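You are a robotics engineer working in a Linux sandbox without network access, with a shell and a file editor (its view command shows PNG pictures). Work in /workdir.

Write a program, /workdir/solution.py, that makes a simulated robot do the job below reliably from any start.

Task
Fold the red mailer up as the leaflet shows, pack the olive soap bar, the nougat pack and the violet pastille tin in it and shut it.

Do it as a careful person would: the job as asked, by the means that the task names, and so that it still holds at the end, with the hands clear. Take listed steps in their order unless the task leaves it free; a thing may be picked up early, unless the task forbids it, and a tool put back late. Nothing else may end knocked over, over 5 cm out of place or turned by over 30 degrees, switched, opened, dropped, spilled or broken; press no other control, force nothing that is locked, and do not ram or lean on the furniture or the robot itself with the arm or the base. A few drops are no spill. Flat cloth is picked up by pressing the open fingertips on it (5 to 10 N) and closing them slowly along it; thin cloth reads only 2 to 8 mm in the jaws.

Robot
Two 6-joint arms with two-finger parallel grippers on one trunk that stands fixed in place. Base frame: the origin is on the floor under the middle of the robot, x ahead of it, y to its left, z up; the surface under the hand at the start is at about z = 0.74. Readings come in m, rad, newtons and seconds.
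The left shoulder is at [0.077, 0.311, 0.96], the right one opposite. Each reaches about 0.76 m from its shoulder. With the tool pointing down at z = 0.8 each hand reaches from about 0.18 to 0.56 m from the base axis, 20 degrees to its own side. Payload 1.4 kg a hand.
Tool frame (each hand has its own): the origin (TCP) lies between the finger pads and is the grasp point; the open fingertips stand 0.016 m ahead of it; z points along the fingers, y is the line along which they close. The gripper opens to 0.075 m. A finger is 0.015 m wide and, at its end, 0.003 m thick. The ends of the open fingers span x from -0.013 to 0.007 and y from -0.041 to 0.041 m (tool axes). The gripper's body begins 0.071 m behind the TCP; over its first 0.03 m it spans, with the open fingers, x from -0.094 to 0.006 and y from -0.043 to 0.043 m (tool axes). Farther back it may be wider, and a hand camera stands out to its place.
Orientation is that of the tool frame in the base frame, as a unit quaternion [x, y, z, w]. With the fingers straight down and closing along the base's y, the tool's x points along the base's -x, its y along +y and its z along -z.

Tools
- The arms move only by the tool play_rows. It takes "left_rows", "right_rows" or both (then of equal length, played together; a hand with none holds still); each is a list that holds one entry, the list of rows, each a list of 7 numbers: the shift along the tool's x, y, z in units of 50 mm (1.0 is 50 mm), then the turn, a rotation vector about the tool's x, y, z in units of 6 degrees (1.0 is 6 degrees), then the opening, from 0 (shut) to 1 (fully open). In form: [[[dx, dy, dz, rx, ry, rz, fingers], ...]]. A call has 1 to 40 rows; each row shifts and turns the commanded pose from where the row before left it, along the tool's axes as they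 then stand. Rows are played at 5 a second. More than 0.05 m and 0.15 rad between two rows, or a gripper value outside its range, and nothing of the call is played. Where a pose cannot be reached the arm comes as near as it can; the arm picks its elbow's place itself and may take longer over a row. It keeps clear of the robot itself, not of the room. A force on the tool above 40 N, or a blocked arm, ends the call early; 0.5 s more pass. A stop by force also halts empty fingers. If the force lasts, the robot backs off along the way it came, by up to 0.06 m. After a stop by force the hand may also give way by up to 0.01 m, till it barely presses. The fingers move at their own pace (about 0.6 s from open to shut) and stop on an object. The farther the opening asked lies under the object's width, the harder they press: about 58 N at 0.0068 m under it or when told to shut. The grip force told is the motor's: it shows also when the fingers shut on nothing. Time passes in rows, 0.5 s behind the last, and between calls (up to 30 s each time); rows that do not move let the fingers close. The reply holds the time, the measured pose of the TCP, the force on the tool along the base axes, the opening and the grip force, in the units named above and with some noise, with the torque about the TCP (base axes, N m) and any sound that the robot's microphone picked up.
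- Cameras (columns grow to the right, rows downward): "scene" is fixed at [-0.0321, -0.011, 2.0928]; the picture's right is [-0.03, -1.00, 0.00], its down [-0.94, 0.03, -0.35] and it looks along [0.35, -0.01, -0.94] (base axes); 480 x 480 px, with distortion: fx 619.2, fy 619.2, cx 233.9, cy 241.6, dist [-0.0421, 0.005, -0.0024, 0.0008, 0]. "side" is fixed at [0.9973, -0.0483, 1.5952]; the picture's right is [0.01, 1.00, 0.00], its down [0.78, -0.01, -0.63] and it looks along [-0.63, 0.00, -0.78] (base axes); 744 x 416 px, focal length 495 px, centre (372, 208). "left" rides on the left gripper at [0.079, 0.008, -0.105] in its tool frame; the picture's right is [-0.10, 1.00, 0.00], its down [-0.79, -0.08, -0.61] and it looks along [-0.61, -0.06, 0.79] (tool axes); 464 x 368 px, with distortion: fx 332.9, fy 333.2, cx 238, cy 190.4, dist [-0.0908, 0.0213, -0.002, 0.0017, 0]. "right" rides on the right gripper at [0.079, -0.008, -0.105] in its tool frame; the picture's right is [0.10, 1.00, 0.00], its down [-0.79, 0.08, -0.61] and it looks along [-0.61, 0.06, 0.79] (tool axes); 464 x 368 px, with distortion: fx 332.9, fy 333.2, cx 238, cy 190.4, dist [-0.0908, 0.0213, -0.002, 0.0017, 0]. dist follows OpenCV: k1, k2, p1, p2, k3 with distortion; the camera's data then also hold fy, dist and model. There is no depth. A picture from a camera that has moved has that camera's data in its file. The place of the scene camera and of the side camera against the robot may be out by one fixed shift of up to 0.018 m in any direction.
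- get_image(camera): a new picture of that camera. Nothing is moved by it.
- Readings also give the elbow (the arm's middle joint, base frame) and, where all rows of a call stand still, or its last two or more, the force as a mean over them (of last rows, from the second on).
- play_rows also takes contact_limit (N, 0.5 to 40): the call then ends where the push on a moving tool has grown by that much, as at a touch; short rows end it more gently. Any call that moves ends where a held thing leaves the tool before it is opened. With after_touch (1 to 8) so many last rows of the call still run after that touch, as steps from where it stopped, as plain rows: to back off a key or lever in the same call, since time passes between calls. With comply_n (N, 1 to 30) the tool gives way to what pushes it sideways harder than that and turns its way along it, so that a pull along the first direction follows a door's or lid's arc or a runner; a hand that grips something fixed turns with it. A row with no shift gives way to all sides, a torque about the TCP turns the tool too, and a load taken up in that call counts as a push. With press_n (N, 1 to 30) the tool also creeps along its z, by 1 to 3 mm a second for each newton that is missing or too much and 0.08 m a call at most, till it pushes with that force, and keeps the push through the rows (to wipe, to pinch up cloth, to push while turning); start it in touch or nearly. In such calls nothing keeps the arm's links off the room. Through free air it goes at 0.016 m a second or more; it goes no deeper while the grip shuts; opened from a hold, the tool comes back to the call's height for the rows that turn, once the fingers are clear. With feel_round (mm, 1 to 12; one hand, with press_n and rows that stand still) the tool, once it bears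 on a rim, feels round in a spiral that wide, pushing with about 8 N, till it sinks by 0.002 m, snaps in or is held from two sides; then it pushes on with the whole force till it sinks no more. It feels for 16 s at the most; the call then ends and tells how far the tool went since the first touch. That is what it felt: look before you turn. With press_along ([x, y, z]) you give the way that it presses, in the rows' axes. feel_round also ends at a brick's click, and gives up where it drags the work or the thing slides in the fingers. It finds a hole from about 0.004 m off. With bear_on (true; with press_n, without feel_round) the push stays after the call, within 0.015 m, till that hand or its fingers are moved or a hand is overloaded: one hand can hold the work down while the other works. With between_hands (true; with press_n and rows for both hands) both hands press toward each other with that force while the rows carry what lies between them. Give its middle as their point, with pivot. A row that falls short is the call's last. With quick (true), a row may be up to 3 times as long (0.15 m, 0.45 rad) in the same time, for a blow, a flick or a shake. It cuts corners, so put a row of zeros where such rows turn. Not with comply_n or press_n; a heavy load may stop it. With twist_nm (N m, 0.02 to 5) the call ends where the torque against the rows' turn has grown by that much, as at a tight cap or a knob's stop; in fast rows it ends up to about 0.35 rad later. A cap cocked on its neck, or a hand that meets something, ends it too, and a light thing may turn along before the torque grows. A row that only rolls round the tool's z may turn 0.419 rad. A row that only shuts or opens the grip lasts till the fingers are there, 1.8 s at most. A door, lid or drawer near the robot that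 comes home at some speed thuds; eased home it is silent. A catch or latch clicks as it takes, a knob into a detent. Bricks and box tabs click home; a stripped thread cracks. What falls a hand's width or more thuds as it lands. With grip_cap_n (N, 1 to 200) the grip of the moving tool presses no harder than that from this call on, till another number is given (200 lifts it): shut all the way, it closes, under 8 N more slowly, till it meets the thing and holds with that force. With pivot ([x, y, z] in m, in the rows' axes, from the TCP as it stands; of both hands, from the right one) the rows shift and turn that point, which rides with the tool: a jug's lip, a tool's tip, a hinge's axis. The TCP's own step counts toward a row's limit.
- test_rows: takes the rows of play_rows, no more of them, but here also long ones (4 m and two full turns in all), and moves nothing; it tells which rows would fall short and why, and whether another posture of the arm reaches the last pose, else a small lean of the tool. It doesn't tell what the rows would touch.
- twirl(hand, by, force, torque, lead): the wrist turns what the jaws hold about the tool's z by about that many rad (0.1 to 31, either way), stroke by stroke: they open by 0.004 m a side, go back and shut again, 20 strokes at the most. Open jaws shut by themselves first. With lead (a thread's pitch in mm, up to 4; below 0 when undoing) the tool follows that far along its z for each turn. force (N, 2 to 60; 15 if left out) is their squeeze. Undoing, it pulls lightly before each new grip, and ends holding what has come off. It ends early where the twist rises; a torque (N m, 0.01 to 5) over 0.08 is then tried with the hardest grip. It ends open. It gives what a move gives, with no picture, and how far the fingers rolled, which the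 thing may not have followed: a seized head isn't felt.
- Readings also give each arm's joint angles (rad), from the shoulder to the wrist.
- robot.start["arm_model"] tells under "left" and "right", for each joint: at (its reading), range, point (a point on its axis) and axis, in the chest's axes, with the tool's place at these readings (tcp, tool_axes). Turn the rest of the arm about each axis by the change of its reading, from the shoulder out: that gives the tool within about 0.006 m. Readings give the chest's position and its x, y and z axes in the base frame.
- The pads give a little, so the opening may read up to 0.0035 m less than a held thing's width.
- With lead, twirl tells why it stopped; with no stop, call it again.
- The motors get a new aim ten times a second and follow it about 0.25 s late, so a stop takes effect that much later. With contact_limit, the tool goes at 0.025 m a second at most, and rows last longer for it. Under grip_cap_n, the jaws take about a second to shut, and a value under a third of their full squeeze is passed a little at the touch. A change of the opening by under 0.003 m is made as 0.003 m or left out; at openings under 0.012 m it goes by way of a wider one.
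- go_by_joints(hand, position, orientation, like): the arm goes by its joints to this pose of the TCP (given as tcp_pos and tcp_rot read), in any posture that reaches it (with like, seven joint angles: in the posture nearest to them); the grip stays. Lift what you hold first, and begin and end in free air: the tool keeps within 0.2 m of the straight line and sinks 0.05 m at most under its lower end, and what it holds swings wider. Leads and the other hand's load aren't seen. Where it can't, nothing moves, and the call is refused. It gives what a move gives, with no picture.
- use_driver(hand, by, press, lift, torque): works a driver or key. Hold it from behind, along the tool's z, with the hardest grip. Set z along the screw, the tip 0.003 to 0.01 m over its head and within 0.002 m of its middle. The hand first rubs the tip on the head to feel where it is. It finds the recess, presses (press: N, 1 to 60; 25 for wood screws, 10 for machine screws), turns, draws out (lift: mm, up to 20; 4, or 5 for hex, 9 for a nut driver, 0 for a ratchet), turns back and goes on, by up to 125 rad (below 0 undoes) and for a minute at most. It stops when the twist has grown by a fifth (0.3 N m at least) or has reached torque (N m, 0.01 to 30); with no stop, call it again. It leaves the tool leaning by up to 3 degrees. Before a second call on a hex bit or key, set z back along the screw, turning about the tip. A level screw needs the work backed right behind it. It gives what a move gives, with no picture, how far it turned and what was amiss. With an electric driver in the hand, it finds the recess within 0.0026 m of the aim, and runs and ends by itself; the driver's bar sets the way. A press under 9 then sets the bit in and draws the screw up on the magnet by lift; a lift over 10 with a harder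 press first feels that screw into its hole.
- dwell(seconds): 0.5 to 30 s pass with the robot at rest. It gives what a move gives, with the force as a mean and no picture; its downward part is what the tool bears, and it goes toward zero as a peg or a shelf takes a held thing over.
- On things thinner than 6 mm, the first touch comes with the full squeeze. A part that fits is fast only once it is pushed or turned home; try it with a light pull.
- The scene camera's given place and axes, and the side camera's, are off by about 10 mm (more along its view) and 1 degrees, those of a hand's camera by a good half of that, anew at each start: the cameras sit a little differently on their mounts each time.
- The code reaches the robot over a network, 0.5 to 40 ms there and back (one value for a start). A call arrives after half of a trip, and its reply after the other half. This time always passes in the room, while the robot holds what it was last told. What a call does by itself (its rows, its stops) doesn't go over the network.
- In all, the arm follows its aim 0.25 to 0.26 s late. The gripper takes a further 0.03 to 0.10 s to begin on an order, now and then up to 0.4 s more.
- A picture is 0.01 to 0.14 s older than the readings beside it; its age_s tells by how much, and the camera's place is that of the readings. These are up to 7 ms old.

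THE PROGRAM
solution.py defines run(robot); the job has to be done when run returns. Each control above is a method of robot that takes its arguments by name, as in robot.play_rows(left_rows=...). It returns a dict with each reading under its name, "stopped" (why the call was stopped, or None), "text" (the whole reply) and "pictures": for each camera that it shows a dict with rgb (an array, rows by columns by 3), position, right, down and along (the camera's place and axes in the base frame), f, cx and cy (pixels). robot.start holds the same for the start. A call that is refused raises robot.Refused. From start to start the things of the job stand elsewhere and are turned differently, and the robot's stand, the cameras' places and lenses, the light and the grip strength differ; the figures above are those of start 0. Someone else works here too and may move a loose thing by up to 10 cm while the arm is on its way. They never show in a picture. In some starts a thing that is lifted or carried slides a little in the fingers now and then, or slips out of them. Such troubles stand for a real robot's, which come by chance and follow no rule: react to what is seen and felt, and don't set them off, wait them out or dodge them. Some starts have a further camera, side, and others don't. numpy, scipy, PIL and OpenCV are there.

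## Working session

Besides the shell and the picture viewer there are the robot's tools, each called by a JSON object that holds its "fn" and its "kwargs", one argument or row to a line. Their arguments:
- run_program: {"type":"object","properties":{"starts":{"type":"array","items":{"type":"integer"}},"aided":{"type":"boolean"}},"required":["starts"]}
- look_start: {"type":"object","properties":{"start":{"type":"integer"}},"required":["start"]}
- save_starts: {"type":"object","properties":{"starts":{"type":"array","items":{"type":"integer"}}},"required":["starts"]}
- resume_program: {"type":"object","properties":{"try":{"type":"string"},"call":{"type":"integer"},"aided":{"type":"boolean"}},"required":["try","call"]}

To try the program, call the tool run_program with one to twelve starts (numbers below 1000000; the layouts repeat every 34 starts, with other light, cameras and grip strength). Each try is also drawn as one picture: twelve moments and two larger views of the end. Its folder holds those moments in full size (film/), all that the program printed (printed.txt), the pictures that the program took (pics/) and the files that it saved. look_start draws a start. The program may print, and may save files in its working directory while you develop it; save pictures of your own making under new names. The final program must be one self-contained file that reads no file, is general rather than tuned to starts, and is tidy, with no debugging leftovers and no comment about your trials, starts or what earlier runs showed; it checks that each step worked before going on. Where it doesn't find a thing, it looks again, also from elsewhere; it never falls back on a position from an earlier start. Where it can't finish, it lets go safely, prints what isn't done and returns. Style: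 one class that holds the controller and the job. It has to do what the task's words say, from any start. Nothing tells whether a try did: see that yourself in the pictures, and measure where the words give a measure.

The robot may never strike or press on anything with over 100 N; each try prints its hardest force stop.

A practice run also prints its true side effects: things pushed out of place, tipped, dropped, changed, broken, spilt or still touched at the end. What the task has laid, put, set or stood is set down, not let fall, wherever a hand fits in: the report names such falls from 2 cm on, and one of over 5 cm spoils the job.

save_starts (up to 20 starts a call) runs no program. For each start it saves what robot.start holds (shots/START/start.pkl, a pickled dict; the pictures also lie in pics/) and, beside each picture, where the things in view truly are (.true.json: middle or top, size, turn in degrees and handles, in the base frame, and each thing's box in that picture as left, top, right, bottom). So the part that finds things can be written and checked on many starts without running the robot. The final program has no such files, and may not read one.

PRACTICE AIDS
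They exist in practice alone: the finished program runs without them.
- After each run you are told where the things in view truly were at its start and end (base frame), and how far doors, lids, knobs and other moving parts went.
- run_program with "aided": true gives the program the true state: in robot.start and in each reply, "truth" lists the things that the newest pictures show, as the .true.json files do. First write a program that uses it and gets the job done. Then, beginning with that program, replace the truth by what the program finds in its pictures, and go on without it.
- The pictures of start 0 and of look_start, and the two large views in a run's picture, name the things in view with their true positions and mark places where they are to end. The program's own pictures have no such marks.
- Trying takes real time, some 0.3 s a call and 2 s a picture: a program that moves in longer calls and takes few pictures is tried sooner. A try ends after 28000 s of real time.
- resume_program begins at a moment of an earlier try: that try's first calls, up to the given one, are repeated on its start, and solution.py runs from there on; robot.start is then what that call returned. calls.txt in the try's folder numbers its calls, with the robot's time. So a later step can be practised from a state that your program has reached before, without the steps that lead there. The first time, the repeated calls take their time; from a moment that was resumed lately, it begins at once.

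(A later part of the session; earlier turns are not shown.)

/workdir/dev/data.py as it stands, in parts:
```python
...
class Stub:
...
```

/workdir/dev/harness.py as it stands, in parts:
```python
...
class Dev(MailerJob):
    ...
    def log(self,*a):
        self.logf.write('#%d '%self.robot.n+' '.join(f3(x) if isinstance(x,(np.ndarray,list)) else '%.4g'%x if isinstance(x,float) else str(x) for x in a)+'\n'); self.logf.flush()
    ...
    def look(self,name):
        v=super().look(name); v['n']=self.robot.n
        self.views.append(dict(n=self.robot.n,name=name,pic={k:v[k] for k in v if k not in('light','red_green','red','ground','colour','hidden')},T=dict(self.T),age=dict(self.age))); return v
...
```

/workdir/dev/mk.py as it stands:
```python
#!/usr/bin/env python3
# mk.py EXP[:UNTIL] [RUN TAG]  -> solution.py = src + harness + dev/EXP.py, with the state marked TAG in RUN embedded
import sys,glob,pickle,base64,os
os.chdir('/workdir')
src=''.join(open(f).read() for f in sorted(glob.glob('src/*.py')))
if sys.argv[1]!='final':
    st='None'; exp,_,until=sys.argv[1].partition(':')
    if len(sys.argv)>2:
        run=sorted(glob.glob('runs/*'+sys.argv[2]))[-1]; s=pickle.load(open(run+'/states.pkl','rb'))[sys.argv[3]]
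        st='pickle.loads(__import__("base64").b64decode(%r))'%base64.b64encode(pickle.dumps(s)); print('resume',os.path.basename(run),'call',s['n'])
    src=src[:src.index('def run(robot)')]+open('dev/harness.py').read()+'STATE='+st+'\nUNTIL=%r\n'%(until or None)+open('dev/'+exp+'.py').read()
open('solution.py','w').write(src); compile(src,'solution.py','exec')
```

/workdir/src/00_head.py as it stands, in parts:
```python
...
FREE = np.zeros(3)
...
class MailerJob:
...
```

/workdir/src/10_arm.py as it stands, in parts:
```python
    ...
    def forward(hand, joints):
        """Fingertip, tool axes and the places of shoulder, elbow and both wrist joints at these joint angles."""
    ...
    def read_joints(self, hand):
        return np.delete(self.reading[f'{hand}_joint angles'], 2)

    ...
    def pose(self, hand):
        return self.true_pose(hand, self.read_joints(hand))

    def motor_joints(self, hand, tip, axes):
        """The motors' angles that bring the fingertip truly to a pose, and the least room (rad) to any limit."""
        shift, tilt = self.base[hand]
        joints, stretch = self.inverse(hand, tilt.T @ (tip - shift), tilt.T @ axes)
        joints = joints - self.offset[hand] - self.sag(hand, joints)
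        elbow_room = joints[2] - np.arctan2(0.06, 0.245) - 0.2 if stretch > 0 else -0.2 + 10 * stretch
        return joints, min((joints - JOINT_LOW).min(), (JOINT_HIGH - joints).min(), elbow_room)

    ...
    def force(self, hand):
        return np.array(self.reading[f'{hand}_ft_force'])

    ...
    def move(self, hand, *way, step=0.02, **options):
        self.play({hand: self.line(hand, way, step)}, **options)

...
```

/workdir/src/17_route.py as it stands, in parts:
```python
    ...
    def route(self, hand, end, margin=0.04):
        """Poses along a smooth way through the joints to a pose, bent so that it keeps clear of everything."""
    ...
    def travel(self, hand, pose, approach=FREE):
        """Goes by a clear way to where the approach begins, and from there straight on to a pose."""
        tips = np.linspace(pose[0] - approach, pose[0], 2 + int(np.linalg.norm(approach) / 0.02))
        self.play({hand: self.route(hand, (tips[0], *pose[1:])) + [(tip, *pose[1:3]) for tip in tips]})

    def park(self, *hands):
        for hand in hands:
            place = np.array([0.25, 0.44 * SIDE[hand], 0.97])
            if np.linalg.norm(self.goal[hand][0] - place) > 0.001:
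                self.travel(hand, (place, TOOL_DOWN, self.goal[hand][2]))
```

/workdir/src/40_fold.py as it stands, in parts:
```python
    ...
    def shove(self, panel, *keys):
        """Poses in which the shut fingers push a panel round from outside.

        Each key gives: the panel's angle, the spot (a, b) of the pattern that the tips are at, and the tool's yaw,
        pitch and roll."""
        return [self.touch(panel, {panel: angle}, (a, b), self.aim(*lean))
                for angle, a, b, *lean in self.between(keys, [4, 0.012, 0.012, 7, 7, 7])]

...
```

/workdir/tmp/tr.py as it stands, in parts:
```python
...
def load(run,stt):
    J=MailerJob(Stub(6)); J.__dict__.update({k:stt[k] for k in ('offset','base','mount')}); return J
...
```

```bash
cd /workdir; dev/lg 067 | cut -c1-700; cat dev/data.py | head -40
```

```text
== 067_start14
#36 5 moving soap bar aside | o soap r e(-4 1 0)
#55 6 moving pastille tin aside
#76 7 moving nougat pack aside
#96 8 turning blank | ~ UNREACH left [.5312 .0077 .8206] -.01641 [.5073 1.249 .4238 1.16 1.498 .2113] | ~ UNREACH left [.5005 -.0776 .755] -.05999 [.6532 1.402 .3802 1.002 1.49 .3087] | ~ UNREACH left [.5005 -.0776 .755] -.05999 [.6532 1.402 .3802 1.002 1.49 .3087] | ~ UNREACH left [.5005 -.0776 .749] -.0346 [.6533 1.401 .4056 .9776 1.49 .3089] | = B(497 -121 -153) d(-3 -14 -9)
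#111 9 turning blank | = B(455 -55 -110) d(9 1 -14)
#125 10 turning blank | = B(434 -35 -87) d(24 1 -25)
#136 11 turning blank | = B(420 -33 -76) d(10 3 -14)
#147 12 turning blank | = B(413 -33 -71) d(3 3 -9)
#158 13 turning blank | = B(406 -34 -70) d(-4 2 -8)
#169 14 raising front wall | ~ UNREACH left [.4248 -.0715 .7785] -.0726 [.6256 1.381 .3676 1.484 .8826 -1.641] | ~ STOP [('left', 'row 5: joint 6 at its end (1 is at the shoulder')] | ~ UNREACH left [.3613 -.0314 .7785] -1.064 [.8183 1.478 .2397 2.107 1.589 3.123] | ~ STOP [('left', 'row 1: joint 6 at its end (1 is at the shoulder')] | ~ UNREACH left [.3608 -.0279 .7785] -1.014 [.8246 1.477 .2397 2.104 1.628 3.073] | ~ STOP [('left', 'row 1: joint 6 at its end (1 is at the shoulder')] | ~ UNREACH left [.3606 -.0244 .7785] -.9633 [.8305 1.476 .2397 2.1 1.667 3.022] | ~ STOP [('left', 'row 1: joint 6 at its end (1 is at the shoulder')] | ~ UNREACH left [.3605 -.0208 .7785] -.9117 [.8361 1.474 
#188 !! While raising the front wall: out of reach, approached as far as the arm can: row 1 (row 1: joint 6 at its end (1 is at the shoulder); short by .003 m and .14 rad) | ~ UNREACH left [.4397 -.1007 .7734] -.1292 [.827 1.388 .311 1.449 1.44 -2.039] | ~ UNREACH left [.4409 -.0994 .79] -.2207 [.8233 1.392 .2385 1.518 1.44 -2.043] | ~ STOP [('left', 'row 4: joint 4, 6 at its end (1 is at the shoulder')] | ~ UNREACH left [.4432 -.0969 .8631] -.39 [.8149 1.257 .2387 1.654 1.44 -2.051] | ~ UNREACH left [.4364 -.0726 .8587] -.1221 [.7993 1.216 .3181 1.62 1.452 -2] | = B(442 105 -129) d(32 120 -24) e(8 113 132) flap=0/45
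#203 18 turning blank | = B(350 118 -37) d(-64 134 33) e(-37 118 -127) tilt39 flap=-0/45 LW=0/-12
#216 19 moving pastille tin aside
#237 20 turning blank | = B(391 60 -27) d(-19 96 35) e(-57 118 -129) tilt43 LFE=-0/72
#249 21 turning blank
#251 !! Not done: turning the blank, and all that comes after it. | clock 438.8 real 487 cpu 38
== 067_start18
#36 5 turning blank | = B(436 98 -41) d(-6 -2 21)
#48 6 turning blank | = B(438 99 -56) d(-4 -1 6)
#57 7 raising front wall | = B(447 89 -76) d(5 -11 -1) front=86 back=?/45 RFE=-9/-0
#79 8 raising back wall | ~ UNREACH right [.3608 .0827 .8058] -.04576 [.9061 1.289 .3944 1.445 1.701 .6309] | ~ UNREACH right [.3893 .1317 .8194] -.4563 [.9139 1.347 .2319 1.43 1.692 .6702] | ~ UNREACH right [.3893 .1317 .8194] -.4563 [.9139 1.347 .2319 1.43 1.692 .6702] | ~ UNREACH right [.3893 .1317 .8194] -.4563 [.9139 1.347 .2319 1.43 1.692 .6702] | ~ UNREACH right [.3893 .1317 .8194] -.4563 [.9139 1.347 .2319 1.43 1.692 .6702]
#84 !! While raising the back wall: the right hand does not get to its place | ~ UNREACH right [.3735 .1112 .8115] -.1421 [.913 1.319 .298 1.396 1.688 .67] | ~ UNREACH right [.3706 .1113 .828] -.2198 [.9174 1.32 .2319 1.462 1.688 .6744] | ~ UNREACH right [.3443 .0855 .89] -.1351 [.92 1.159 .3051 1.609 1.675 .7072] | = B(447 88 -75) 
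#98 12 raising back wall | ~ UNREACH right [.3667 .0776 .8071] -.05504 [.8961 1.291 .3851 1.462 1.731 .7048] | ~ UNREACH right [.3888 .1312 .8194] -.4632 [.9165 1.347 .2319 1.435 1.699 .669] | ~ UNREACH right [.3888 .1312 .8194] -.4632 [.9165 1.347 .2319 1.435 1.699 .669] | ~ UNREACH right [.3888 .1312 .8194] -.4632 [.9165 1.347 .2319 1.435 1.699 .669] | ~ UNREACH right [.3888 .1312 .8194] -.4632 [.9165 1.347 .2319 1.435 1.699 .669]
#103 !! While raising the back wall: the right hand does not get to its place | ~ UNREACH right [.3729 .1105 .8152] -.1711 [.916 1.326 .269 1.419 1.696 .67] | ~ UNREACH right [.3699 .1108 .8316] -.2231 [.9206 1.313 .2319 1.47 1.696 .6746] | ~ UNREACH right [.3422 .0897 .8927] -.1054 [.9393 1.138 .3348 1.579 1.689 .6414] | = B(447 88 -75) 
#117 16 raising back wall | ~ UNREACH right [.3636 .0798 .8052] -.06681 [.9118 1.302 .3734 1.463 1.746 .6713] | ~ UNREACH right [.3887 .1311 .8194] -.465 [.9172 1.347 .2319 1.436 1.7 .6695] | ~ UNREACH right [.3887 .1311 .8194] -.465 [.9172 1.347 .2319 1.436 1.7 .6695] | ~ UNREACH right [.3887 .1311 .8194] -.465 [.9172 1.347 .2319 1.436 1.7 .6695] | ~ UNREACH right [.3887 .1311 .8194] -.465 [.9172 1.347 .2319 1.436 1.7 .6695]
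#122 !! While raising the back wall: the right hand does not get to its place | ~ UNREACH right [.378 .1159 .8244] -.1501 [.916 1.297 .29 1.389 1.7 .667] | ~ UNREACH right [.3745 .1157 .8407] -.2187 [.9207 1.294 .2319 1.451 1.701 .6718] | ~ UNREACH right [.3484 .0883 .9017] -.1326 [.9339 1.132 .3075 1.588 1.706 .6342] | ~ STOP [('right', 'row 1: joint 4 at its end (1 is at the shoulder')] | ~ UNREACH right [.3471 .0809 .8839] -.04725 [.9357 1.129 .3929 1.55 1.716 .5792] | = B(447 88 -75) 
#136 20 raising back wall | ~ UNREACH right [.3625 .0773 .8078] -.05125 [.895 1.289 .3889 1.461 1.694 .6148] | ~ UNREACH right [.3887 .1312 .8194] -.4623 [.9166 1.347 .2319 1.435 1.699 .6692] | ~ UNREACH right [.3887 .1312 .8194] -.4623 [.9166 1.347 .2319 1.435 1.699 .6692] | ~ UNREACH right [.3887 .1312 .8194] -.4623 [.9166 1.347 .2319 1.435 1.699 .6692] | ~ UNREACH right [.3887 .1312 .8194] -.4623 [.9166 1.347 .2319 1.435 1.699 .6692]
#141 !! While raising the back wall: the right hand does not get to its place | ABORT mishaps | clock 257.5 real 292 cpu 33
== 067_start2
#36 5 moving soap bar aside | o soap l e(-5 5 4)
#60 6 moving pastille tin aside
#84 7 moving nougat pack aside
#105 8 turning blank | = B(374 -34 -47) d(-36 2 15)
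#117 9 turning blank | = B(390 -37 -54) d(-20 -1 8)
#129 10 turning blank | = B(399 -38 -57) d(-11 -2 5)
#140 11 raising front wall | = B(415 -23 -75) d(5 -8 -0) front=?/84 back=?/39
#163 12 raising back wall | = B(406 -46 -30) | = B(405 -46 -30) back=?/85
#185 13 folding left ears | = B(414 -79 -0) front=89 back=79 LFE=-6/-2 LBE=-7/-1 RFE=-6/-2 RBE=-7/-1 | ~ STOP [('left', "row 15: the arm would meet the robot's body; short by .016 m and .07 rad")] | ~ STOP [('left', "row 1: the arm would meet the robot's body; short by .018 m and .07 rad")] | ~ STOP [('left', "row 1: the arm would meet the robot's body; short by .032 m and .122 rad")] | ~ STOP [('left', "row 1: the arm would meet the robot's body; short by .034 m and .14 rad")] | ~ STOP [('left', "row 1: the arm would meet the robot's body; short by .036 m and .14 rad")] | ~ STOP [('left', "row 1: the arm would meet the robot's body; short by .035 m and .14 rad")]
#206 !! While folding the left ears: the left hand does not get to its place | ~ STOP [('left', "row 1: the arm would meet the robot's body; short by .016 m and .0 rad")] | ~ STOP [('left', "row 1: the arm would meet the robot's body; short by .017 m and .0 rad")] | ~ STOP [('left', "row 1: the arm would meet the robot's body; short by .017 m and .0 rad")] | ~ STOP [('left', "row 1: the arm would meet the robot's body; short by .021 m and .0 rad")] | = B(405 -85 2) d(-10 -6 2)
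#226 17 folding left ears | = B(407 -80 0) back=74 LBE=82/87 | = B(406 -90 -1) d(-1 -10 -1) front=86 LFE=-1
#248 18 folding left ears | = B(409 -81 -0) front=90 | = B(409 -81 -0) front=86 LFE=80 LBE=82/93
#269 19 folding right ears | = B(414 -35 -1) LBE=82/93 | ~ STOP stopped in row 13 (right hand): the arm was blocked; the commanded pose is now the measured one []
#276 !! While folding the right ears: stopped in row 13 (right hand): the arm was blocked; the commanded pose is now the measured one | = B(417 -37 -1) 
#292 23 raising back wall | = B(410 -51 -30) | = B(408 -49 -31) back=?/98
#314 24 folding right ears | = B(413 -52 -1) d(3 -22 -1) front=89 back=77/100 lid=49/12 LBE=82/94 | ~ STOP [('right', "row 27: the arm would meet the robot's body; short by .021 m and .087 rad")] | ~ STOP [('right', "row 1: the arm would meet the robot's body; short by .023 m and .087 rad")] | ~ STOP [('right', "row 1: the arm would meet the robot's body; short by .018 m and .052 rad")] | ~ STOP [('right', "row 1: the arm would meet the robot's body; short by .046 m and .14 rad")] | ~ STOP [('right', "row 1: the arm would meet the robot's body; short by .043 m and .14 rad")] | ~ STOP [('right', "row 1: the arm would meet the robot's body; short by .042 m and .14 rad")]
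#334 !! While folding the right ears: the right hand does not get to its place | ~ STOP [('right', "row 1: the arm would meet the robot's body; short by .017 m and .0 rad")] | ~ STOP [('right', "row 1: the arm would meet the robot's body; short by .017 m and .0 rad")] | ~ STOP [('right', "row 1: the arm would meet the robot's body; short by .018 m and .0 rad")] | = B(406 -43 -2) d(-7 8 -1)
#353 28 folding right ears
#358 !! While folding the right ears: the front wall is not in the jaws | ABORT mishaps | clock 690.5 real 948 cpu 52
== 067_start6
#36 5 moving soap bar aside
#45 !! While moving the soap bar aside: the left hand does not get to its place | ~ UNREACH left [.5607 .1391 .8914] -.2167 [.3371 1.183 .2327 1.586 1.835 1.466] | ~ UNREACH left [.5567 .1572 .8991] -.1446 [.3021 1.135 .2956 1.574 1.825 1.386] | ~ STOP stopped in row 3 (left hand): the force on the tool passed its limit at 90 N (the readings are from after the [] | = B(415 -80 -0) 
#53 6 finding soap bar | o soap unseen ss | ~ UNREACH left [.5675 .1548 .7579] -.07631 [.3007 1.387 .3639 1.331 1.812 1.266] | ~ STOP stopped in row 23 (left hand): the arm was blocked; the commanded pose is now the measured one []
#56 !! While finding the soap bar: stopped in row 23 (left hand): the arm was blocked; the commanded pose is now the measured one | ~ STOP [('left', 'row 1: joint 3, 4 at its end (1 is at the shoulder')] | ~ STOP [('left', 'row 1: joint 3, 4 at its end (1 is at the shoulder')] | ~ STOP [('left', 'row 1: joint 3, 4 at its end (1 is at the shoulder')] | ~ STOP [('left', 'row 1: joint 3, 4 at its end (1 is at the shoulder')] | ~ STOP [('left', 'row 1: joint 3, 4 at its end (1 is at the shoulder')] | = B(415 -80 -0) LW=0/29
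#71 10 moving soap bar aside | ~ STOP [('left', 'row 1: joint 3, 4 at its end (1 is at the shoulder')] | ~ STOP [('left', 'row 1: joint 3, 4 at its end (1 is at the shoulder')] | o soap l e(28 -5 -0)
#77 !! While moving the soap bar aside: the soap bar is no longer where it was | ~ UNREACH left [.566 .1125 .8205] -.01258 [.372 1.228 .4276 1.342 1.799 1.353] | ~ UNREACH left [.5641 .1093 .8368] -.2128 [.3788 1.293 .2324 1.474 1.799 1.36] | ~ UNREACH left [.5305 .1155 .8963] -.1304 [.3963 1.133 .3098 1.597 1.812 1.341] | ~ STOP stopped in row 18 (left hand): the arm was blocked; the commanded pose is now the measured one [] | = B(415 -80 -0) 
#90 14 moving soap bar aside | ~ STOP [('left', 'row 1: joint 3, 4 at its end (1 is at the shoulder')] | ~ STOP [('left', 'row 1: joint 3, 4 at its end (1 is at the shoulder')] | ~ STOP [('left', 'row 1: joint 3, 4 at its end (1 is at the shoulder')] | ~ STOP [('left', 'row 1: joint 3, 4 at its end (1 is at the shoulder')] | ~ STOP [('left', 'row 1: joint 3, 4 at its end (1 is at the shoulder')]
#97 !! While moving the soap bar aside: out of reach, approached as far as the arm can: row 1 (row 1: joint 3, 4 at its end (1 is at the shoulder); short by .019 m and .052 ra | ABORT mishaps | clock 120 real 130 cpu 30
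# offline data: start pictures with cameras fitted on the true blank
import sys,pickle,json,os,glob,numpy as np,importlib.util
os.chdir('/workdir')
src=''.join(open(f).read() for f in sorted(glob.glob('src/*.py'))); exec(compile(src,'src','exec'))
class Stub:
    class Refused(Exception): pass
    def __init__(s,st): s.start=dict(pickle.load(open(f'shots/{st}/start.pkl','rb')),text='')
def truth(st):
    T={}
    for f in glob.glob(f'shots/{st}/pics/*.true.json'):
        t=json.load(open(f)); T.update({x['name']:x for x in (t if isinstance(t,list) else t['things'])})
    return T
def start(st):
    J=MailerJob(Stub(st)); T=truth(st); m=T['red mailer']; J.box=np.array([*m['centre'][:2],wrap(m['yaw']+90)])
    V=[J.view(n,J.robot.start['pictures'][n]) for n in J.fixed]
    for v in V: J.fit_camera(v,(20,12,6,3,3),(.012,.015)); J.mount[v['name']]=(v['place'],v['axes'])
    return J,V,T
```

View /workdir/start0/pics/000_side.png

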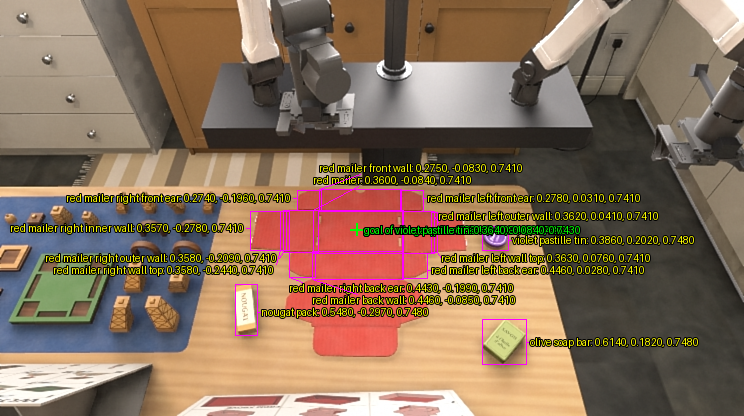

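```bash
cd /workdir; cat > dev/tr <<'E'
#!/bin/bash
# tr RUN_startN from to [hand letter]
awk -v a=$2 -v b=$3 -v h=$4 '{n=substr($1,2)+0} n>=a&&n<=b&&(h==""||$2==h)' /workdir/runs/*$1/trace.txt
E
cat > dev/tx <<'E'
#!/bin/bash
# tx RUN_startN from to
awk -v a=$2 -v b=$3 '/^#[0-9]+ \[/{n=substr($1,2)+0; if(n>=a&&n<=b)print $1; next} n>=a&&n<=b' /workdir/runs/*$1/texts.txt
E
chmod +x dev/tr dev/tx; dev/tr 067_start6 36 48 l; dev/tx 067_start6 40 47 | cut -c1-420 | grep -v '^$' | grep -v right | head -50; grep soap runs/067_start6/log.txt | head -3
```

```text
#39 l at [133 212 62] err [-4 0 1] F [-4 1 -0] cmdF [0 0 0] w 75.0
#41 l at [143 231 39] err [-2 -1 4] F [-2 0 0] cmdF [0 0 0] w 72.0
#42 l at [144 232 34] err [-1 -1 -1] F [-3 0 1] cmdF [0 0 0] w 72.0
#43 l at [149 232 37] err [3 0 1] F [-4 1 1] cmdF [0 0 0] w 72.0
#44 l at [141 235 27] err [-4 2 -8] F [5 -1 -0] cmdF [0 0 0] w 72.0
#45 l at [149 232 43] err [4 -0 8] F [-4 0 0] cmdF [0 0 0] w 72.0
#48 l at [148 232 42] err [-1 0 -1] F [0 0 1] cmdF [0 0 0] w 75.0
#40
taken
#41
clock: 69.0
left_tcp_pos: [0.5609, 0.1358, 0.8011]
left_tcp_rot: [-0.536, 0.831, 0.03, 0.144]
left_ft_force: [-2.0, 0.3, 0.0]
left_torque: [0.05, -0.01, 0.01]
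left_grip_width: 0.072
left_grip_force: 0.0
left_joint angles: [0.319, 1.056, 0.0, 0.932, 1.014, 1.834, 1.445]
left_elbow: [0.2971, 0.2221, 1.09]
left joints allow a turn about the tool's z of: [0.698, -0.524]
chest position: [0.0, -0.0001, 0.9601]
chest axes: [[1.0, 0.0, 0.0], [0.0, 1.0, 0.0], [0.0, 0.0, 1.0]]
#42
clock: 69.7
left_tcp_pos: [0.5613, 0.1367, 0.7962]
left_tcp_rot: [-0.536, 0.832, 0.032, 0.143]
left_ft_force: [-3.0, 0.5, 0.7]
left_torque: [0.01, -0.01, 0.03]
left_grip_width: 0.072
left_grip_force: 0.0
left_joint angles: [0.318, 1.07, 0.0, 0.925, 1.011, 1.834, 1.443]
left_elbow: [0.2992, 0.2219, 1.087]
left joints allow a turn about the tool's z of: [0.698, -0.524]
chest position: [0.0, -0.0001, 0.9601]
chest axes: [[1.0, 0.0, 0.0], [0.0, 1.0, 0.0], [0.0, 0.0, 1.0]]
#43
clock: 70.4
left_tcp_pos: [0.5654, 0.1368, 0.7986]
left_tcp_rot: [-0.536, 0.831, 0.029, 0.146]
left_ft_force: [-4.2, 0.7, 0.6]
left_torque: [0.02, -0.01, -0.01]
left_grip_width: 0.072
left_grip_force: 0.0
left_joint angles: [0.314, 1.08, 0.0, 0.895, 1.023, 1.834, 1.442]
left_elbow: [0.3001, 0.2221, 1.0839]
left joints allow a turn about the tool's z of: [0.698, -0.524]
chest position: [0.0, -0.0001, 0.9601]
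chest axes: [[1.0, 0.0, 0.0], [0.0, 1.0, 0.0], [0.0, 0.0, 1.0]]
#44
clock: 71.1
left_tcp_pos: [0.5586, 0.1391, 0.7895]
left_tcp_rot: [-0.535, 0.832, 0.037, 0.14]
left_ft_force: [4.7, -1.4, -0.3]
left_torque: [0.01, 0.02, 0.01]
left_grip_width: 0.072
left_grip_force: 0.0
left_joint angles: [0.314, 1.079, 0.0, 0.935, 1.005, 1.834, 1.442]
#30 > 2 finding soap bar
#36 > 5 moving soap bar aside
#45 !! While moving the soap bar aside: the left hand does not get to its place
```

```bash
cd /workdir; dev/tr 067_start2 192 203; dev/tx 067_start2 200 200 | cut -c1-600; echo; dev/tr 067_start2 273 277; dev/tx 067_start2 276 276 | cut -c1-600
```

```text
#194 l at [92 119 15] err [-1 2 1] F [-2 0 2] cmdF [0 0 0] w 0.0
#194 r at [-55 22 41] err [3 3 2] F [-0 2 8] cmdF [0 0 -8] w 2.6
#195 l at [92 118 13] err [-1 1 -1] F [-3 1 0] cmdF [0 0 0] w 0.0
#195 r at [-55 22 41] err [3 3 2] F [0 2 9] cmdF [0 0 -8] w 2.6
#196 l at [49 131 19] err [7 4 -5] F [2 0 -2] cmdF [0 0 0] w 0.0
#196 r at [-55 22 41] err [3 3 2] F [0 2 8] cmdF [0 0 -8] w 2.6
#197 l at [32 64 21] err [-2 1 -5] F [-2 1 -2] cmdF [0 0 0] w 0.0
#197 r at [-55 21 41] err [4 3 2] F [0 2 9] cmdF [0 0 -8] w 2.6
#198 l at [30 64 20] err [-3 2 -7] F [-2 0 -0] cmdF [0 0 0] w 0.0
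#198 r at [-55 21 41] err [4 3 2] F [1 1 8] cmdF [0 0 -8] w 2.6
#199 l at [-12 125 64] err [2 -2 -5] F [1 -1 -1] cmdF [0 0 0] w 0.0
#199 r at [-55 21 41] err [4 3 2] F [-1 0 9] cmdF [0 0 -8] w 2.6
#200 l at [-139 109 57] err [33 41 38] F [-3 1 3] cmdF [0 0 0] w 0.0
#200 r at [-55 22 41] err [3 3 2] F [1 1 8] cmdF [0 0 -8] w 2.6
#201 l at [-140 109 57] err [32 40 38] F [1 -1 -0] cmdF [0 0 0] w 0.0
#201 r at [-55 22 41] err [3 3 2] F [0 1 10] cmdF [0 0 -8] w 2.6
#202 l at [-137 64 35] err [34 -4 16] F [-0 3 4] cmdF [0 0 0] w 0.0
#202 r at [-55 21 41] err [4 3 2] F [0 0 7] cmdF [0 0 -8] w 2.6
#203 l at [-138 65 34] err [34 -4 15] F [1 -0 3] cmdF [0 0 0] w 0.0
#203 r at [-55 21 41] err [4 3 2] F [0 1 10] cmdF [0 0 -8] w 2.6
#200
clock: 384.4
left_tcp_pos: [0.2732, 0.0466, 0.8106]
left_tcp_rot: [0.029, 0.831, -0.553, 0.052]
left_ft_force: [-3.0, 0.8, 3.2]
left_torque: [0.01, -0.03, 0.1]
left_grip_width: 0.0
left_grip_force: 27.2
left_joint angles: [0.382, 0.595, 0.0, 2.604, -0.86, 0.581, 0.763]
left_elbow: [0.2159, 0.2381, 1.179]
left hand out of reach, approached as far as the arm can: row 15 (row 15: the arm would meet the robot's body; short by 0.016 m and 0.07 rad)
right_tcp_pos: [0.3596, -0.0563, 0.7985]
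right_tcp_rot: [-0.688, 0.688, 0.155, 0.172]
right_ft_force: [1.2, 0.8, 7.9]
right_torque: [0.01, 0.04, -0.05]
right_grip_width: 0.0026
right_grip_force: 51.1
right_joint angles: [0.614, 0.48, 0.0, 2.002, 0.358, 1.21, -0.901]
right_elbow: [0.176, -0.218, 1.1941]
left joints allow a turn about the tool's z of: [2.967, -1.222]
chest position: [-0.0001, 0.0001, 0.9599]
chest axes: [[1.0, 0.0, 0.0001], [0.0, 1.0, 0.0], [-0.0001, 0.0, 1.0]]

#273 l at [-53 -22 36] err [1 -2 -3] F [2 -4 11] cmdF [0 0 -8] w 2.4
#276 l at [-54 -22 40] err [4 -6 1] F [1 -1 1] cmdF [0 0 -8] w 2.4
#276 r at [97 -161 34] err [1 -44 26] F [3 -1 -1] cmdF [0 0 0] w 0.0
#276
clock: 529.6
left_tcp_pos: [0.3579, -0.0558, 0.8001]
left_tcp_rot: [0.684, 0.686, -0.171, 0.181]
left_ft_force: [0.8, -1.2, 0.8]
left_torque: [-0.02, 0.01, -0.04]
left_grip_width: 0.0024
left_grip_force: 51.0
left_joint angles: [0.815, 0.682, 0.0, 1.667, 0.401, 1.244, -0.688]
left_elbow: [0.188, 0.1641, 1.165]
right_tcp_pos: [0.5083, -0.2103, 0.7804]
right_tcp_rot: [-0.003, 0.862, 0.506, 0.017]
right_ft_force: [3.2, -1.4, -1.4]
right_torque: [0.04, -0.03, 0.02]
right_grip_width: 0.0
right_grip_force: 39.2
right_joint angles: [-0.113, 1.267, 0.0, 0.965, 1.059, 0.515, -0.208]
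right_elbow: [0.33, -0.331, 1.0389]
right joints allow a turn about the tool's z of: [2.269, -1.92]
the right forearm leant on something, up to 22 N
chest position: [0.0, 0.0001, 0.9599]
chest axes: [[1.0, 0.0, 0.0], [0.0, 1.0, 0.0], [0.0, 0.0, 1.0]]
stops so far: 1
stopped in row 13 (right hand): the arm was blocked; the commanded pose is now the measured one
```

```bash
cd /workdir; ls runs/067_start2/pics | sed -n '60,100p' | grep png | tr '\n' ' '; cat dev/mont.py; python3 - <<'E'
import pickle
s=pickle.load(open('/workdir/runs/067_start2/states.pkl','rb'))['19']['d']
print(s['near'],s['left'],s['right'],s['far'][::20],s['goods'],s['box'],{k:round(v) for k,v in s['fold'].items()})
E
```

```text
073_scene.png 074_side.png 076_left.png 099_scene.png 100_side.png 101_scene.png 102_side.png 104_right.png 123_scene.png 124_side.png 137_scene.png 138_side.png 151_scene.png 152_side.png 163_scene.png 164_side.png 190_scene.png 191_side.png 198_scene.png 199_side.png 215_scene.png import sys,glob,os,cv2,numpy as np
# usage: mont.py run cols scale [patterns]
run=sorted(glob.glob('/workdir/runs/*'+sys.argv[1]+'*'))[-1] if sys.argv[1]!='-' else sorted(glob.glob('/workdir/runs/*'))[-1]
cols=int(sys.argv[2]); sc=float(sys.argv[3]); fs=[]
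for p in sys.argv[4:] or ['*']:
    crop=None
    if ':' in p: p,c=p.split(':'); crop=[int(x) for x in c.split(',')]
    fs+=[(f,crop) for f in sorted(glob.glob(run+'/pics/*'+p+'*.png')) if not os.path.basename(f).startswith('000') or '000' in p]
ims=[]
for f,c in fs:
    im=cv2.imread(f)
    if c: im=im[c[1]:c[3],c[0]:c[2]]
    im=cv2.resize(im,None,fx=sc,fy=sc,interpolation=cv2.INTER_CUBIC if sc>1 else cv2.INTER_AREA)
    cv2.putText(im,os.path.basename(f)[:-4],(3,14),0,.5,(0,255,255),1); ims.append(im)
H=max(i.shape[0] for i in ims); W=max(i.shape[1] for i in ims); rows=-(-len(ims)//cols)
out=np.zeros((rows*H,cols*W,3),'u1')
for k,i in enumerate(ims): out[k//cols*H:k//cols*H+i.shape[0],k%cols*W:k%cols*W+i.shape[1]]=i
cv2.imwrite('/workdir/tmp/m.png',out); print(run,len(ims),out.shape)
0.1800000000000001 0.2480000000000009 -0.4399999999999997 [[-0.44   0.584]
 [-0.36   0.592]
 [-0.28   0.612]
 [-0.2    0.632]
 [-0.12   0.652]
 [-0.04   0.672]
 [ 0.04   0.9  ]
 [ 0.12   0.9  ]
 [ 0.2    0.9  ]] {'soap bar': array([  0.59152242,   0.18628348, 158.04828161]), 'pastille tin': array([ 0.26325717,  0.20589702, 20.5011476 ]), 'nougat pack': array([ 0.48223941, -0.35890122, 18.96115688])} [ 0.40871572 -0.0811056  -0.18108037] {'floor': 0, 'front': 85, 'back': 71, 'lid': 3, 'flap': 2, 'left front ear': 83, 'left back ear': 93, 'left outer': 0, 'left top': 0, 'left inner': 0, 'left wing': 2, 'right front ear': 2, 'right back ear': -7, 'right outer': -1, 'right top': -2, 'right inner': 2, 'right wing': 2}
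```

```bash
cd /workdir; ls runs/067_start2/pics | grep -E '^2[6-9].*png' | tr '\n' ' '; python3 dev/mont.py 067_start2 2 1.0 '27*_side' '27*_scene'
```

```text
264_scene.png 265_side.png 278_left.png 280_scene.png 281_side.png 287_scene.png 288_side.png Traceback (most recent call last):
  File "/workdir/dev/mont.py", line 15, in <module>
    H=max(i.shape[0] for i in ims); W=max(i.shape[1] for i in ims); rows=-(-len(ims)//cols)
ValueError: max() iterable argument is empty
```

View /workdir/tmp/m.png

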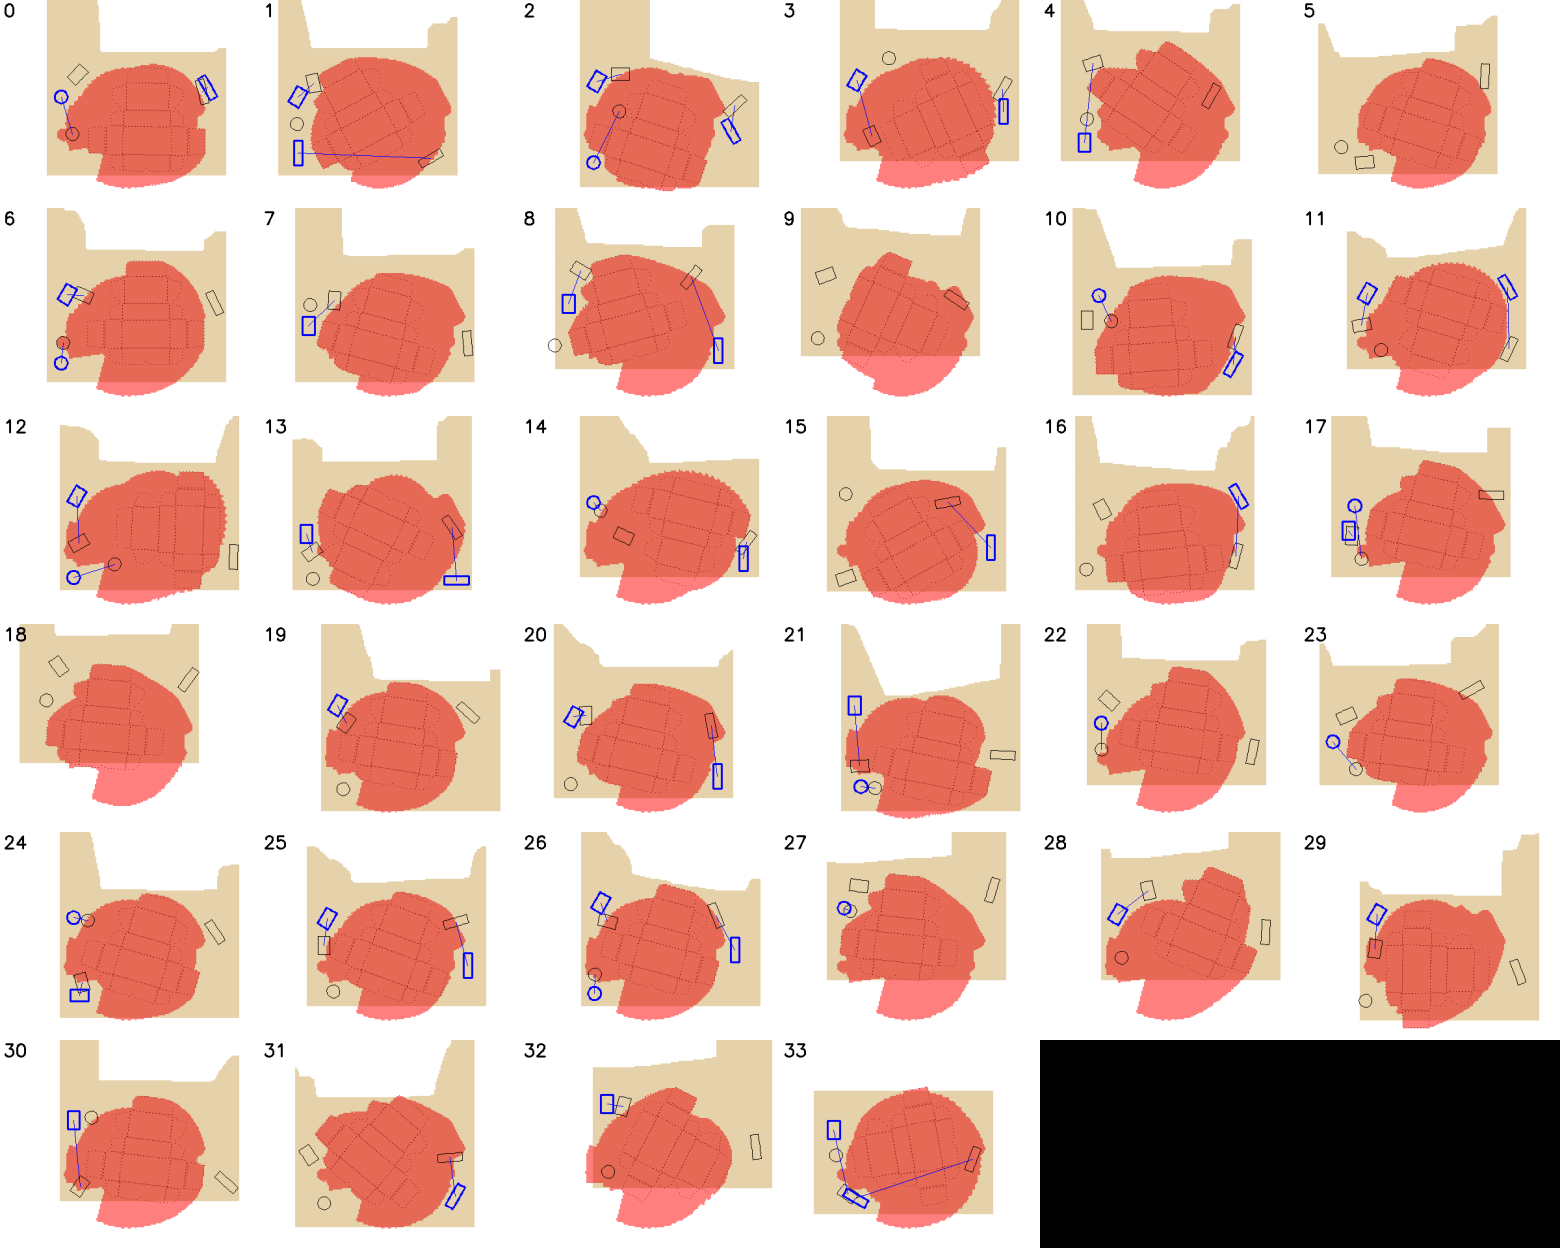

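```bash
cd /workdir; python3 dev/mont.py 067_start2 2 1.0 '281_side' '280_scene'; grep -n -B1 -A1 "leant\|touch" runs/067_start2/texts.txt | grep "leant" | sort | uniq -c; ls runs/067_start2; cat runs/067_start2/printed.txt | head -20
```

```text
/workdir/runs/067_start2 2 (480, 1488, 3)
      1 4504:#276 ['stopped', 'text', 'clock', 'the right forearm leant on something, up to 22 N', 'chest position', 'chest axes', 'stops so far', 'stopped in row 13 (right hand)', 'truth', 'pictures']
      1 4523:the right forearm leant on something, up to 22 N
calls.txt
film
film.png
fits.pkl
log.txt
pics
printed.txt
solution.py
states.pkl
texts.txt
trace.txt
views.pkl
While folding the left ears: the left hand does not get to its place
While folding the right ears: stopped in row 13 (right hand): the arm was blocked; the commanded pose is now the measured one
While folding the right ears: the right hand does not get to its place
While folding the right ears: the front wall is not in the jaws
```

View /workdir/tmp/m.png

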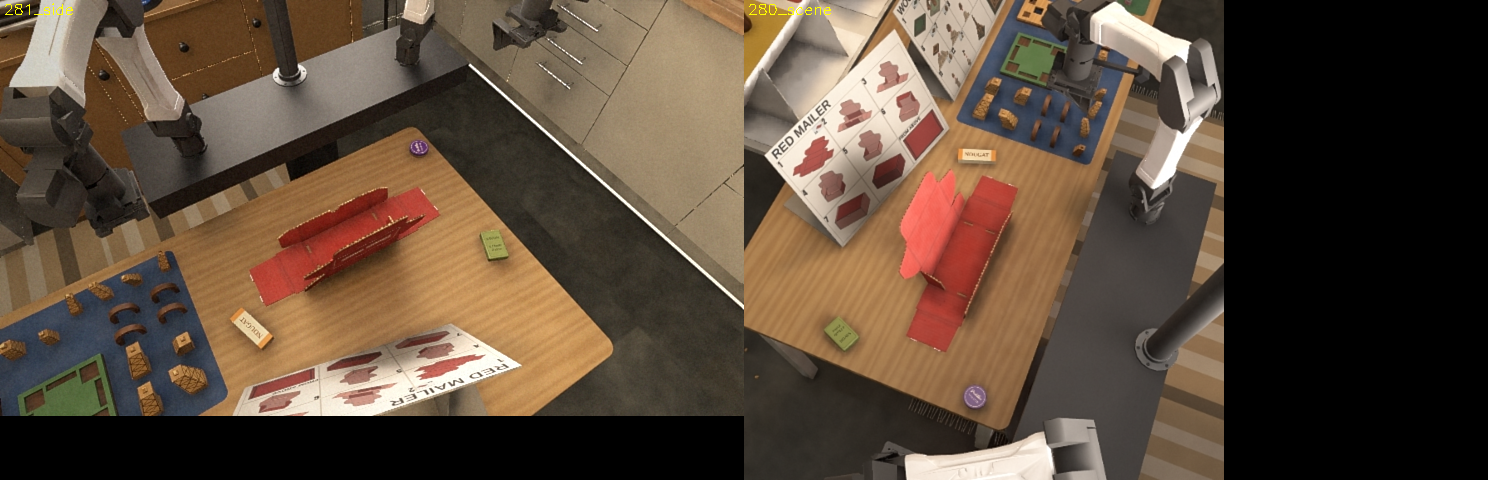

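```bash
cd /workdir; sed -n '275,278p' runs/067_start2/calls.txt | cut -c1-300; cat > tmp/r1.py <<'E'
exec(open('dev/data.py').read())
s=pickle.load(open('runs/067_start2/states.pkl','rb'))['19']['d']
J=MailerJob(Stub(2)); J.__dict__.update(s)
F=pickle.load(open('runs/067_start2/fits.pkl','rb')); f=[f for f in F if f['views'][0]>270][0]; J.box,J.fold=f['after']; print(J.box,f['views'])
print({k:(t['centre'],t.get('size'),t.get('yaw'),t.get('tilt')) for k,t in f['T'].items() if 'leaf' in k or 'sheet' in k}); print(list(f['T']))
p=J.shove('right back ear',(-35,.074,-.132,0,0,62))[0]
J.sent['left']=J.forward('left',np.array([0.815, 0.682, 1.667, 0.401, 1.244, -0.688]))[:2]
r=J.route('right',(p[0]-.05*p[1][:,2],*p[1:]))
for x in r:
    q=J.motor_joints('right',*x[:2])[0]; print(np.round(x[0],3),np.round(q,2),np.round(J.forward('right',q)[2][2:].ravel(),3))
print(J.offset)
E
python3 tmp/r1.py
```

```text
275 526.1 s get_image
276 529.6 s play_rows
277 529.7 s get_image
278 529.7 s get_image
[ 0.4142329  -0.03487515 -0.7554081 ] [274, 275]
{'leaflet': ([0.727, -0.232, 0.873], [0.42, 0.193, 0.265], -104.0, 0)}
['red mailer', 'soap bar', 'inside', 'nougat pack', 'pastille tin', 'right outer', 'right back ear', 'right top', 'right inner', 'right front ear', 'back', 'right wing', 'front', 'lid', 'left back ear', 'flap', 'small tower leg', 'tower arch', 'large tower leg', 'left wing', 'left outer', 'left top', 'left inner', 'left front ear', 'leaflet']
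[ 0.284 -0.43   0.959] [-0.51  0.1   1.73  1.3   1.49 -0.51] [ 0.322 -0.446  1.215  0.322 -0.446  1.141]
[ 0.317 -0.417  0.948] [-0.47  0.21  1.66  1.28  1.4  -0.48] [ 0.351 -0.449  1.202  0.35  -0.448  1.128]
[ 0.348 -0.403  0.934] [-0.44  0.32  1.59  1.26  1.31 -0.45] [ 0.38  -0.449  1.187  0.378 -0.449  1.113]
[ 0.378 -0.385  0.92 ] [-0.4   0.42  1.52  1.24  1.23 -0.42] [ 0.408 -0.448  1.168  0.405 -0.447  1.094]
[ 0.405 -0.366  0.905] [-0.37  0.53  1.45  1.22  1.14 -0.4 ] [ 0.435 -0.444  1.147  0.432 -0.442  1.073]
[ 0.43  -0.345  0.888] [-0.33  0.64  1.38  1.2   1.05 -0.37] [ 0.461 -0.437  1.122  0.456 -0.436  1.049]
[ 0.453 -0.322  0.87 ] [-0.29  0.74  1.3   1.18  0.96 -0.34] [ 0.485 -0.428  1.095  0.48  -0.427  1.022]
[ 0.473 -0.297  0.851] [-0.26  0.86  1.23  1.16  0.87 -0.31] [ 0.507 -0.417  1.065  0.501 -0.415  0.992]
[ 0.489 -0.27   0.831] [-0.22  0.97  1.15  1.13  0.77 -0.28] [ 0.527 -0.403  1.033  0.519 -0.402  0.959]
[ 0.501 -0.243  0.809] [-0.18  1.09  1.07  1.11  0.67 -0.25] [ 0.543 -0.387  0.997  0.534 -0.386  0.923]
[ 0.509 -0.214  0.787] [-0.14  1.21  0.99  1.09  0.57 -0.22] [ 0.556 -0.369  0.958  0.546 -0.367  0.885]
[ 0.511 -0.193  0.77 ] [-0.11  1.3   0.92  1.07  0.5  -0.19] [ 0.562 -0.354  0.928  0.551 -0.353  0.855]
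{'left': array([ 0.00679536, -0.00638775,  0.00471655,  0.02153075,  0.02934859,
       -0.02683652]), 'right': array([-0.00067823, -0.00736314,  0.00041565,  0.02249802, -0.00485045,
       -0.00797252])}
```

```bash
cd /workdir; python3 - <<'E'
import pickle
V=pickle.load(open('runs/067_start2/views.pkl','rb'))
last=None
for v in V:
    t=v['T'].get('leaflet')
    if t and v['age']['leaflet']==v['n']:
        k=(t['centre'],t['yaw'],t['tilt'],t['size'])
        if k!=last: print(v['n'],v['name'],k)
        last=k
E
python3 - <<'E'
import json,glob
for f in glob.glob('/workdir/shots/2/pics/*.true.json'):
    t=json.load(open(f))
    for x in (t if isinstance(t,list) else t['things']):
        if 'leaflet' in x['name']: print(f[-20:],x)
E
ls runs/067_start2/film; grep -h "leant" runs/*/texts.txt | grep -v '^#' | sort | uniq -c
```

```text
88 right ([0.727, -0.232, 0.873], -104.0, 0, [0.42, 0.193, 0.265])
00_0s.png
01_67s.png
02_101s.png
03_169s.png
04_297s.png
05_409s.png
06_445s.png
07_530s.png
08_597s.png
09_674s.png
10_677s.png
11_691s.png
      1 the left forearm leant on something, up to 11 N
      1 the left forearm leant on something, up to 12 N
      1 the left forearm leant on something, up to 7 N
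      1 the left forearm leant on something, up to 9 N
      1 the right forearm leant on something, up to 22 N
      1 the right forearm leant on something, up to 5 N
```

View /workdir/runs/067_start2/film/07_530s.png

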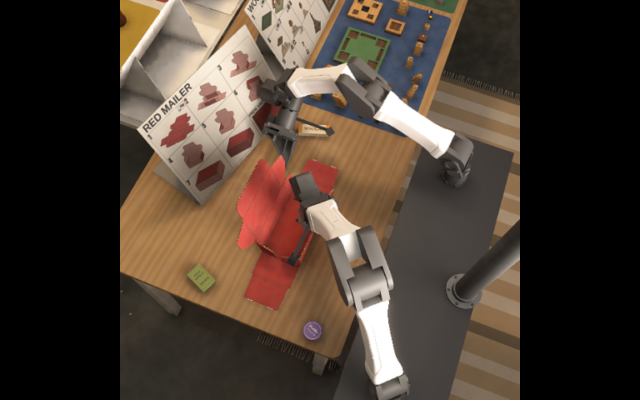

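```bash
cd /workdir; grep -H "leant" runs/*/texts.txt | grep ':#' | cut -c1-200
```

```text
runs/050_start6/texts.txt:#353 ['stopped', 'text', 'clock', 'the left forearm leant on something, up to 7 N', 'chest position', 'chest axes', 'stops so far', 'truth', 'pictures']
runs/050_start6/texts.txt:#354 ['stopped', 'text', 'clock', 'the left forearm leant on something, up to 12 N', 'chest position', 'chest axes', 'stops so far', 'truth', 'pictures']
runs/050_start6/texts.txt:#356 ['stopped', 'text', 'clock', 'the left forearm leant on something, up to 11 N', 'chest position', 'chest axes', 'stops so far', 'truth', 'pictures']
runs/053_start6/texts.txt:#334 ['stopped', 'text', 'clock', 'the left forearm leant on something, up to 9 N', 'chest position', 'chest axes', 'stops so far', 'truth', 'pictures']
runs/054_start6/texts.txt:#441 ['stopped', 'text', 'clock', 'the right forearm leant on something, up to 5 N', 'chest position', 'chest axes', 'stops so far', 'truth', 'pictures']
runs/067_start2/texts.txt:#276 ['stopped', 'text', 'clock', 'the right forearm leant on something, up to 22 N', 'chest position', 'chest axes', 'stops so far', 'stopped in row 13 (right hand)', 'truth
```

```bash
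cd /workdir; cat > dev/z1.py <<'E'
def experiment(J):
    J.box=np.array([.3,0,0.]); J.near,J.left,J.right=.18,.25,-.44
    J.park('left','right')
    q=np.array([-0.113, 1.267, 0.965, 1.059, 0.515, -0.208]); tip,axes,_=J.forward('right',q)
    J.look('side')
    for dz in (0.02,0.08):
        J.travel('right',(tip+[-.07,0,dz],axes,0.))
        for dx in np.arange(-.06,.061,.01):
            try: J.move('right',(tip+[dx,0,dz],))
            except Hindered as e: J.log('H',str(e)[:80]); break
            l=re.findall(r'.*leant.*',J.reading['text']); ch=J.forward('right',J.read_joints('right'))[2]
            J.log('dx',dx,'kn',ch[2],'wr',ch[3],J.force('right'),l)
            if l: break
        J.look('side'); J.look('scene')
        J.goal['right']=(*J.pose('right'),0.,FREE); J.move('right',(tip+[-.07,0,dz],))
    J.log(J.T.get('leaflet'))
E
python3 dev/mk.py z1
```

```text
(no output)
```

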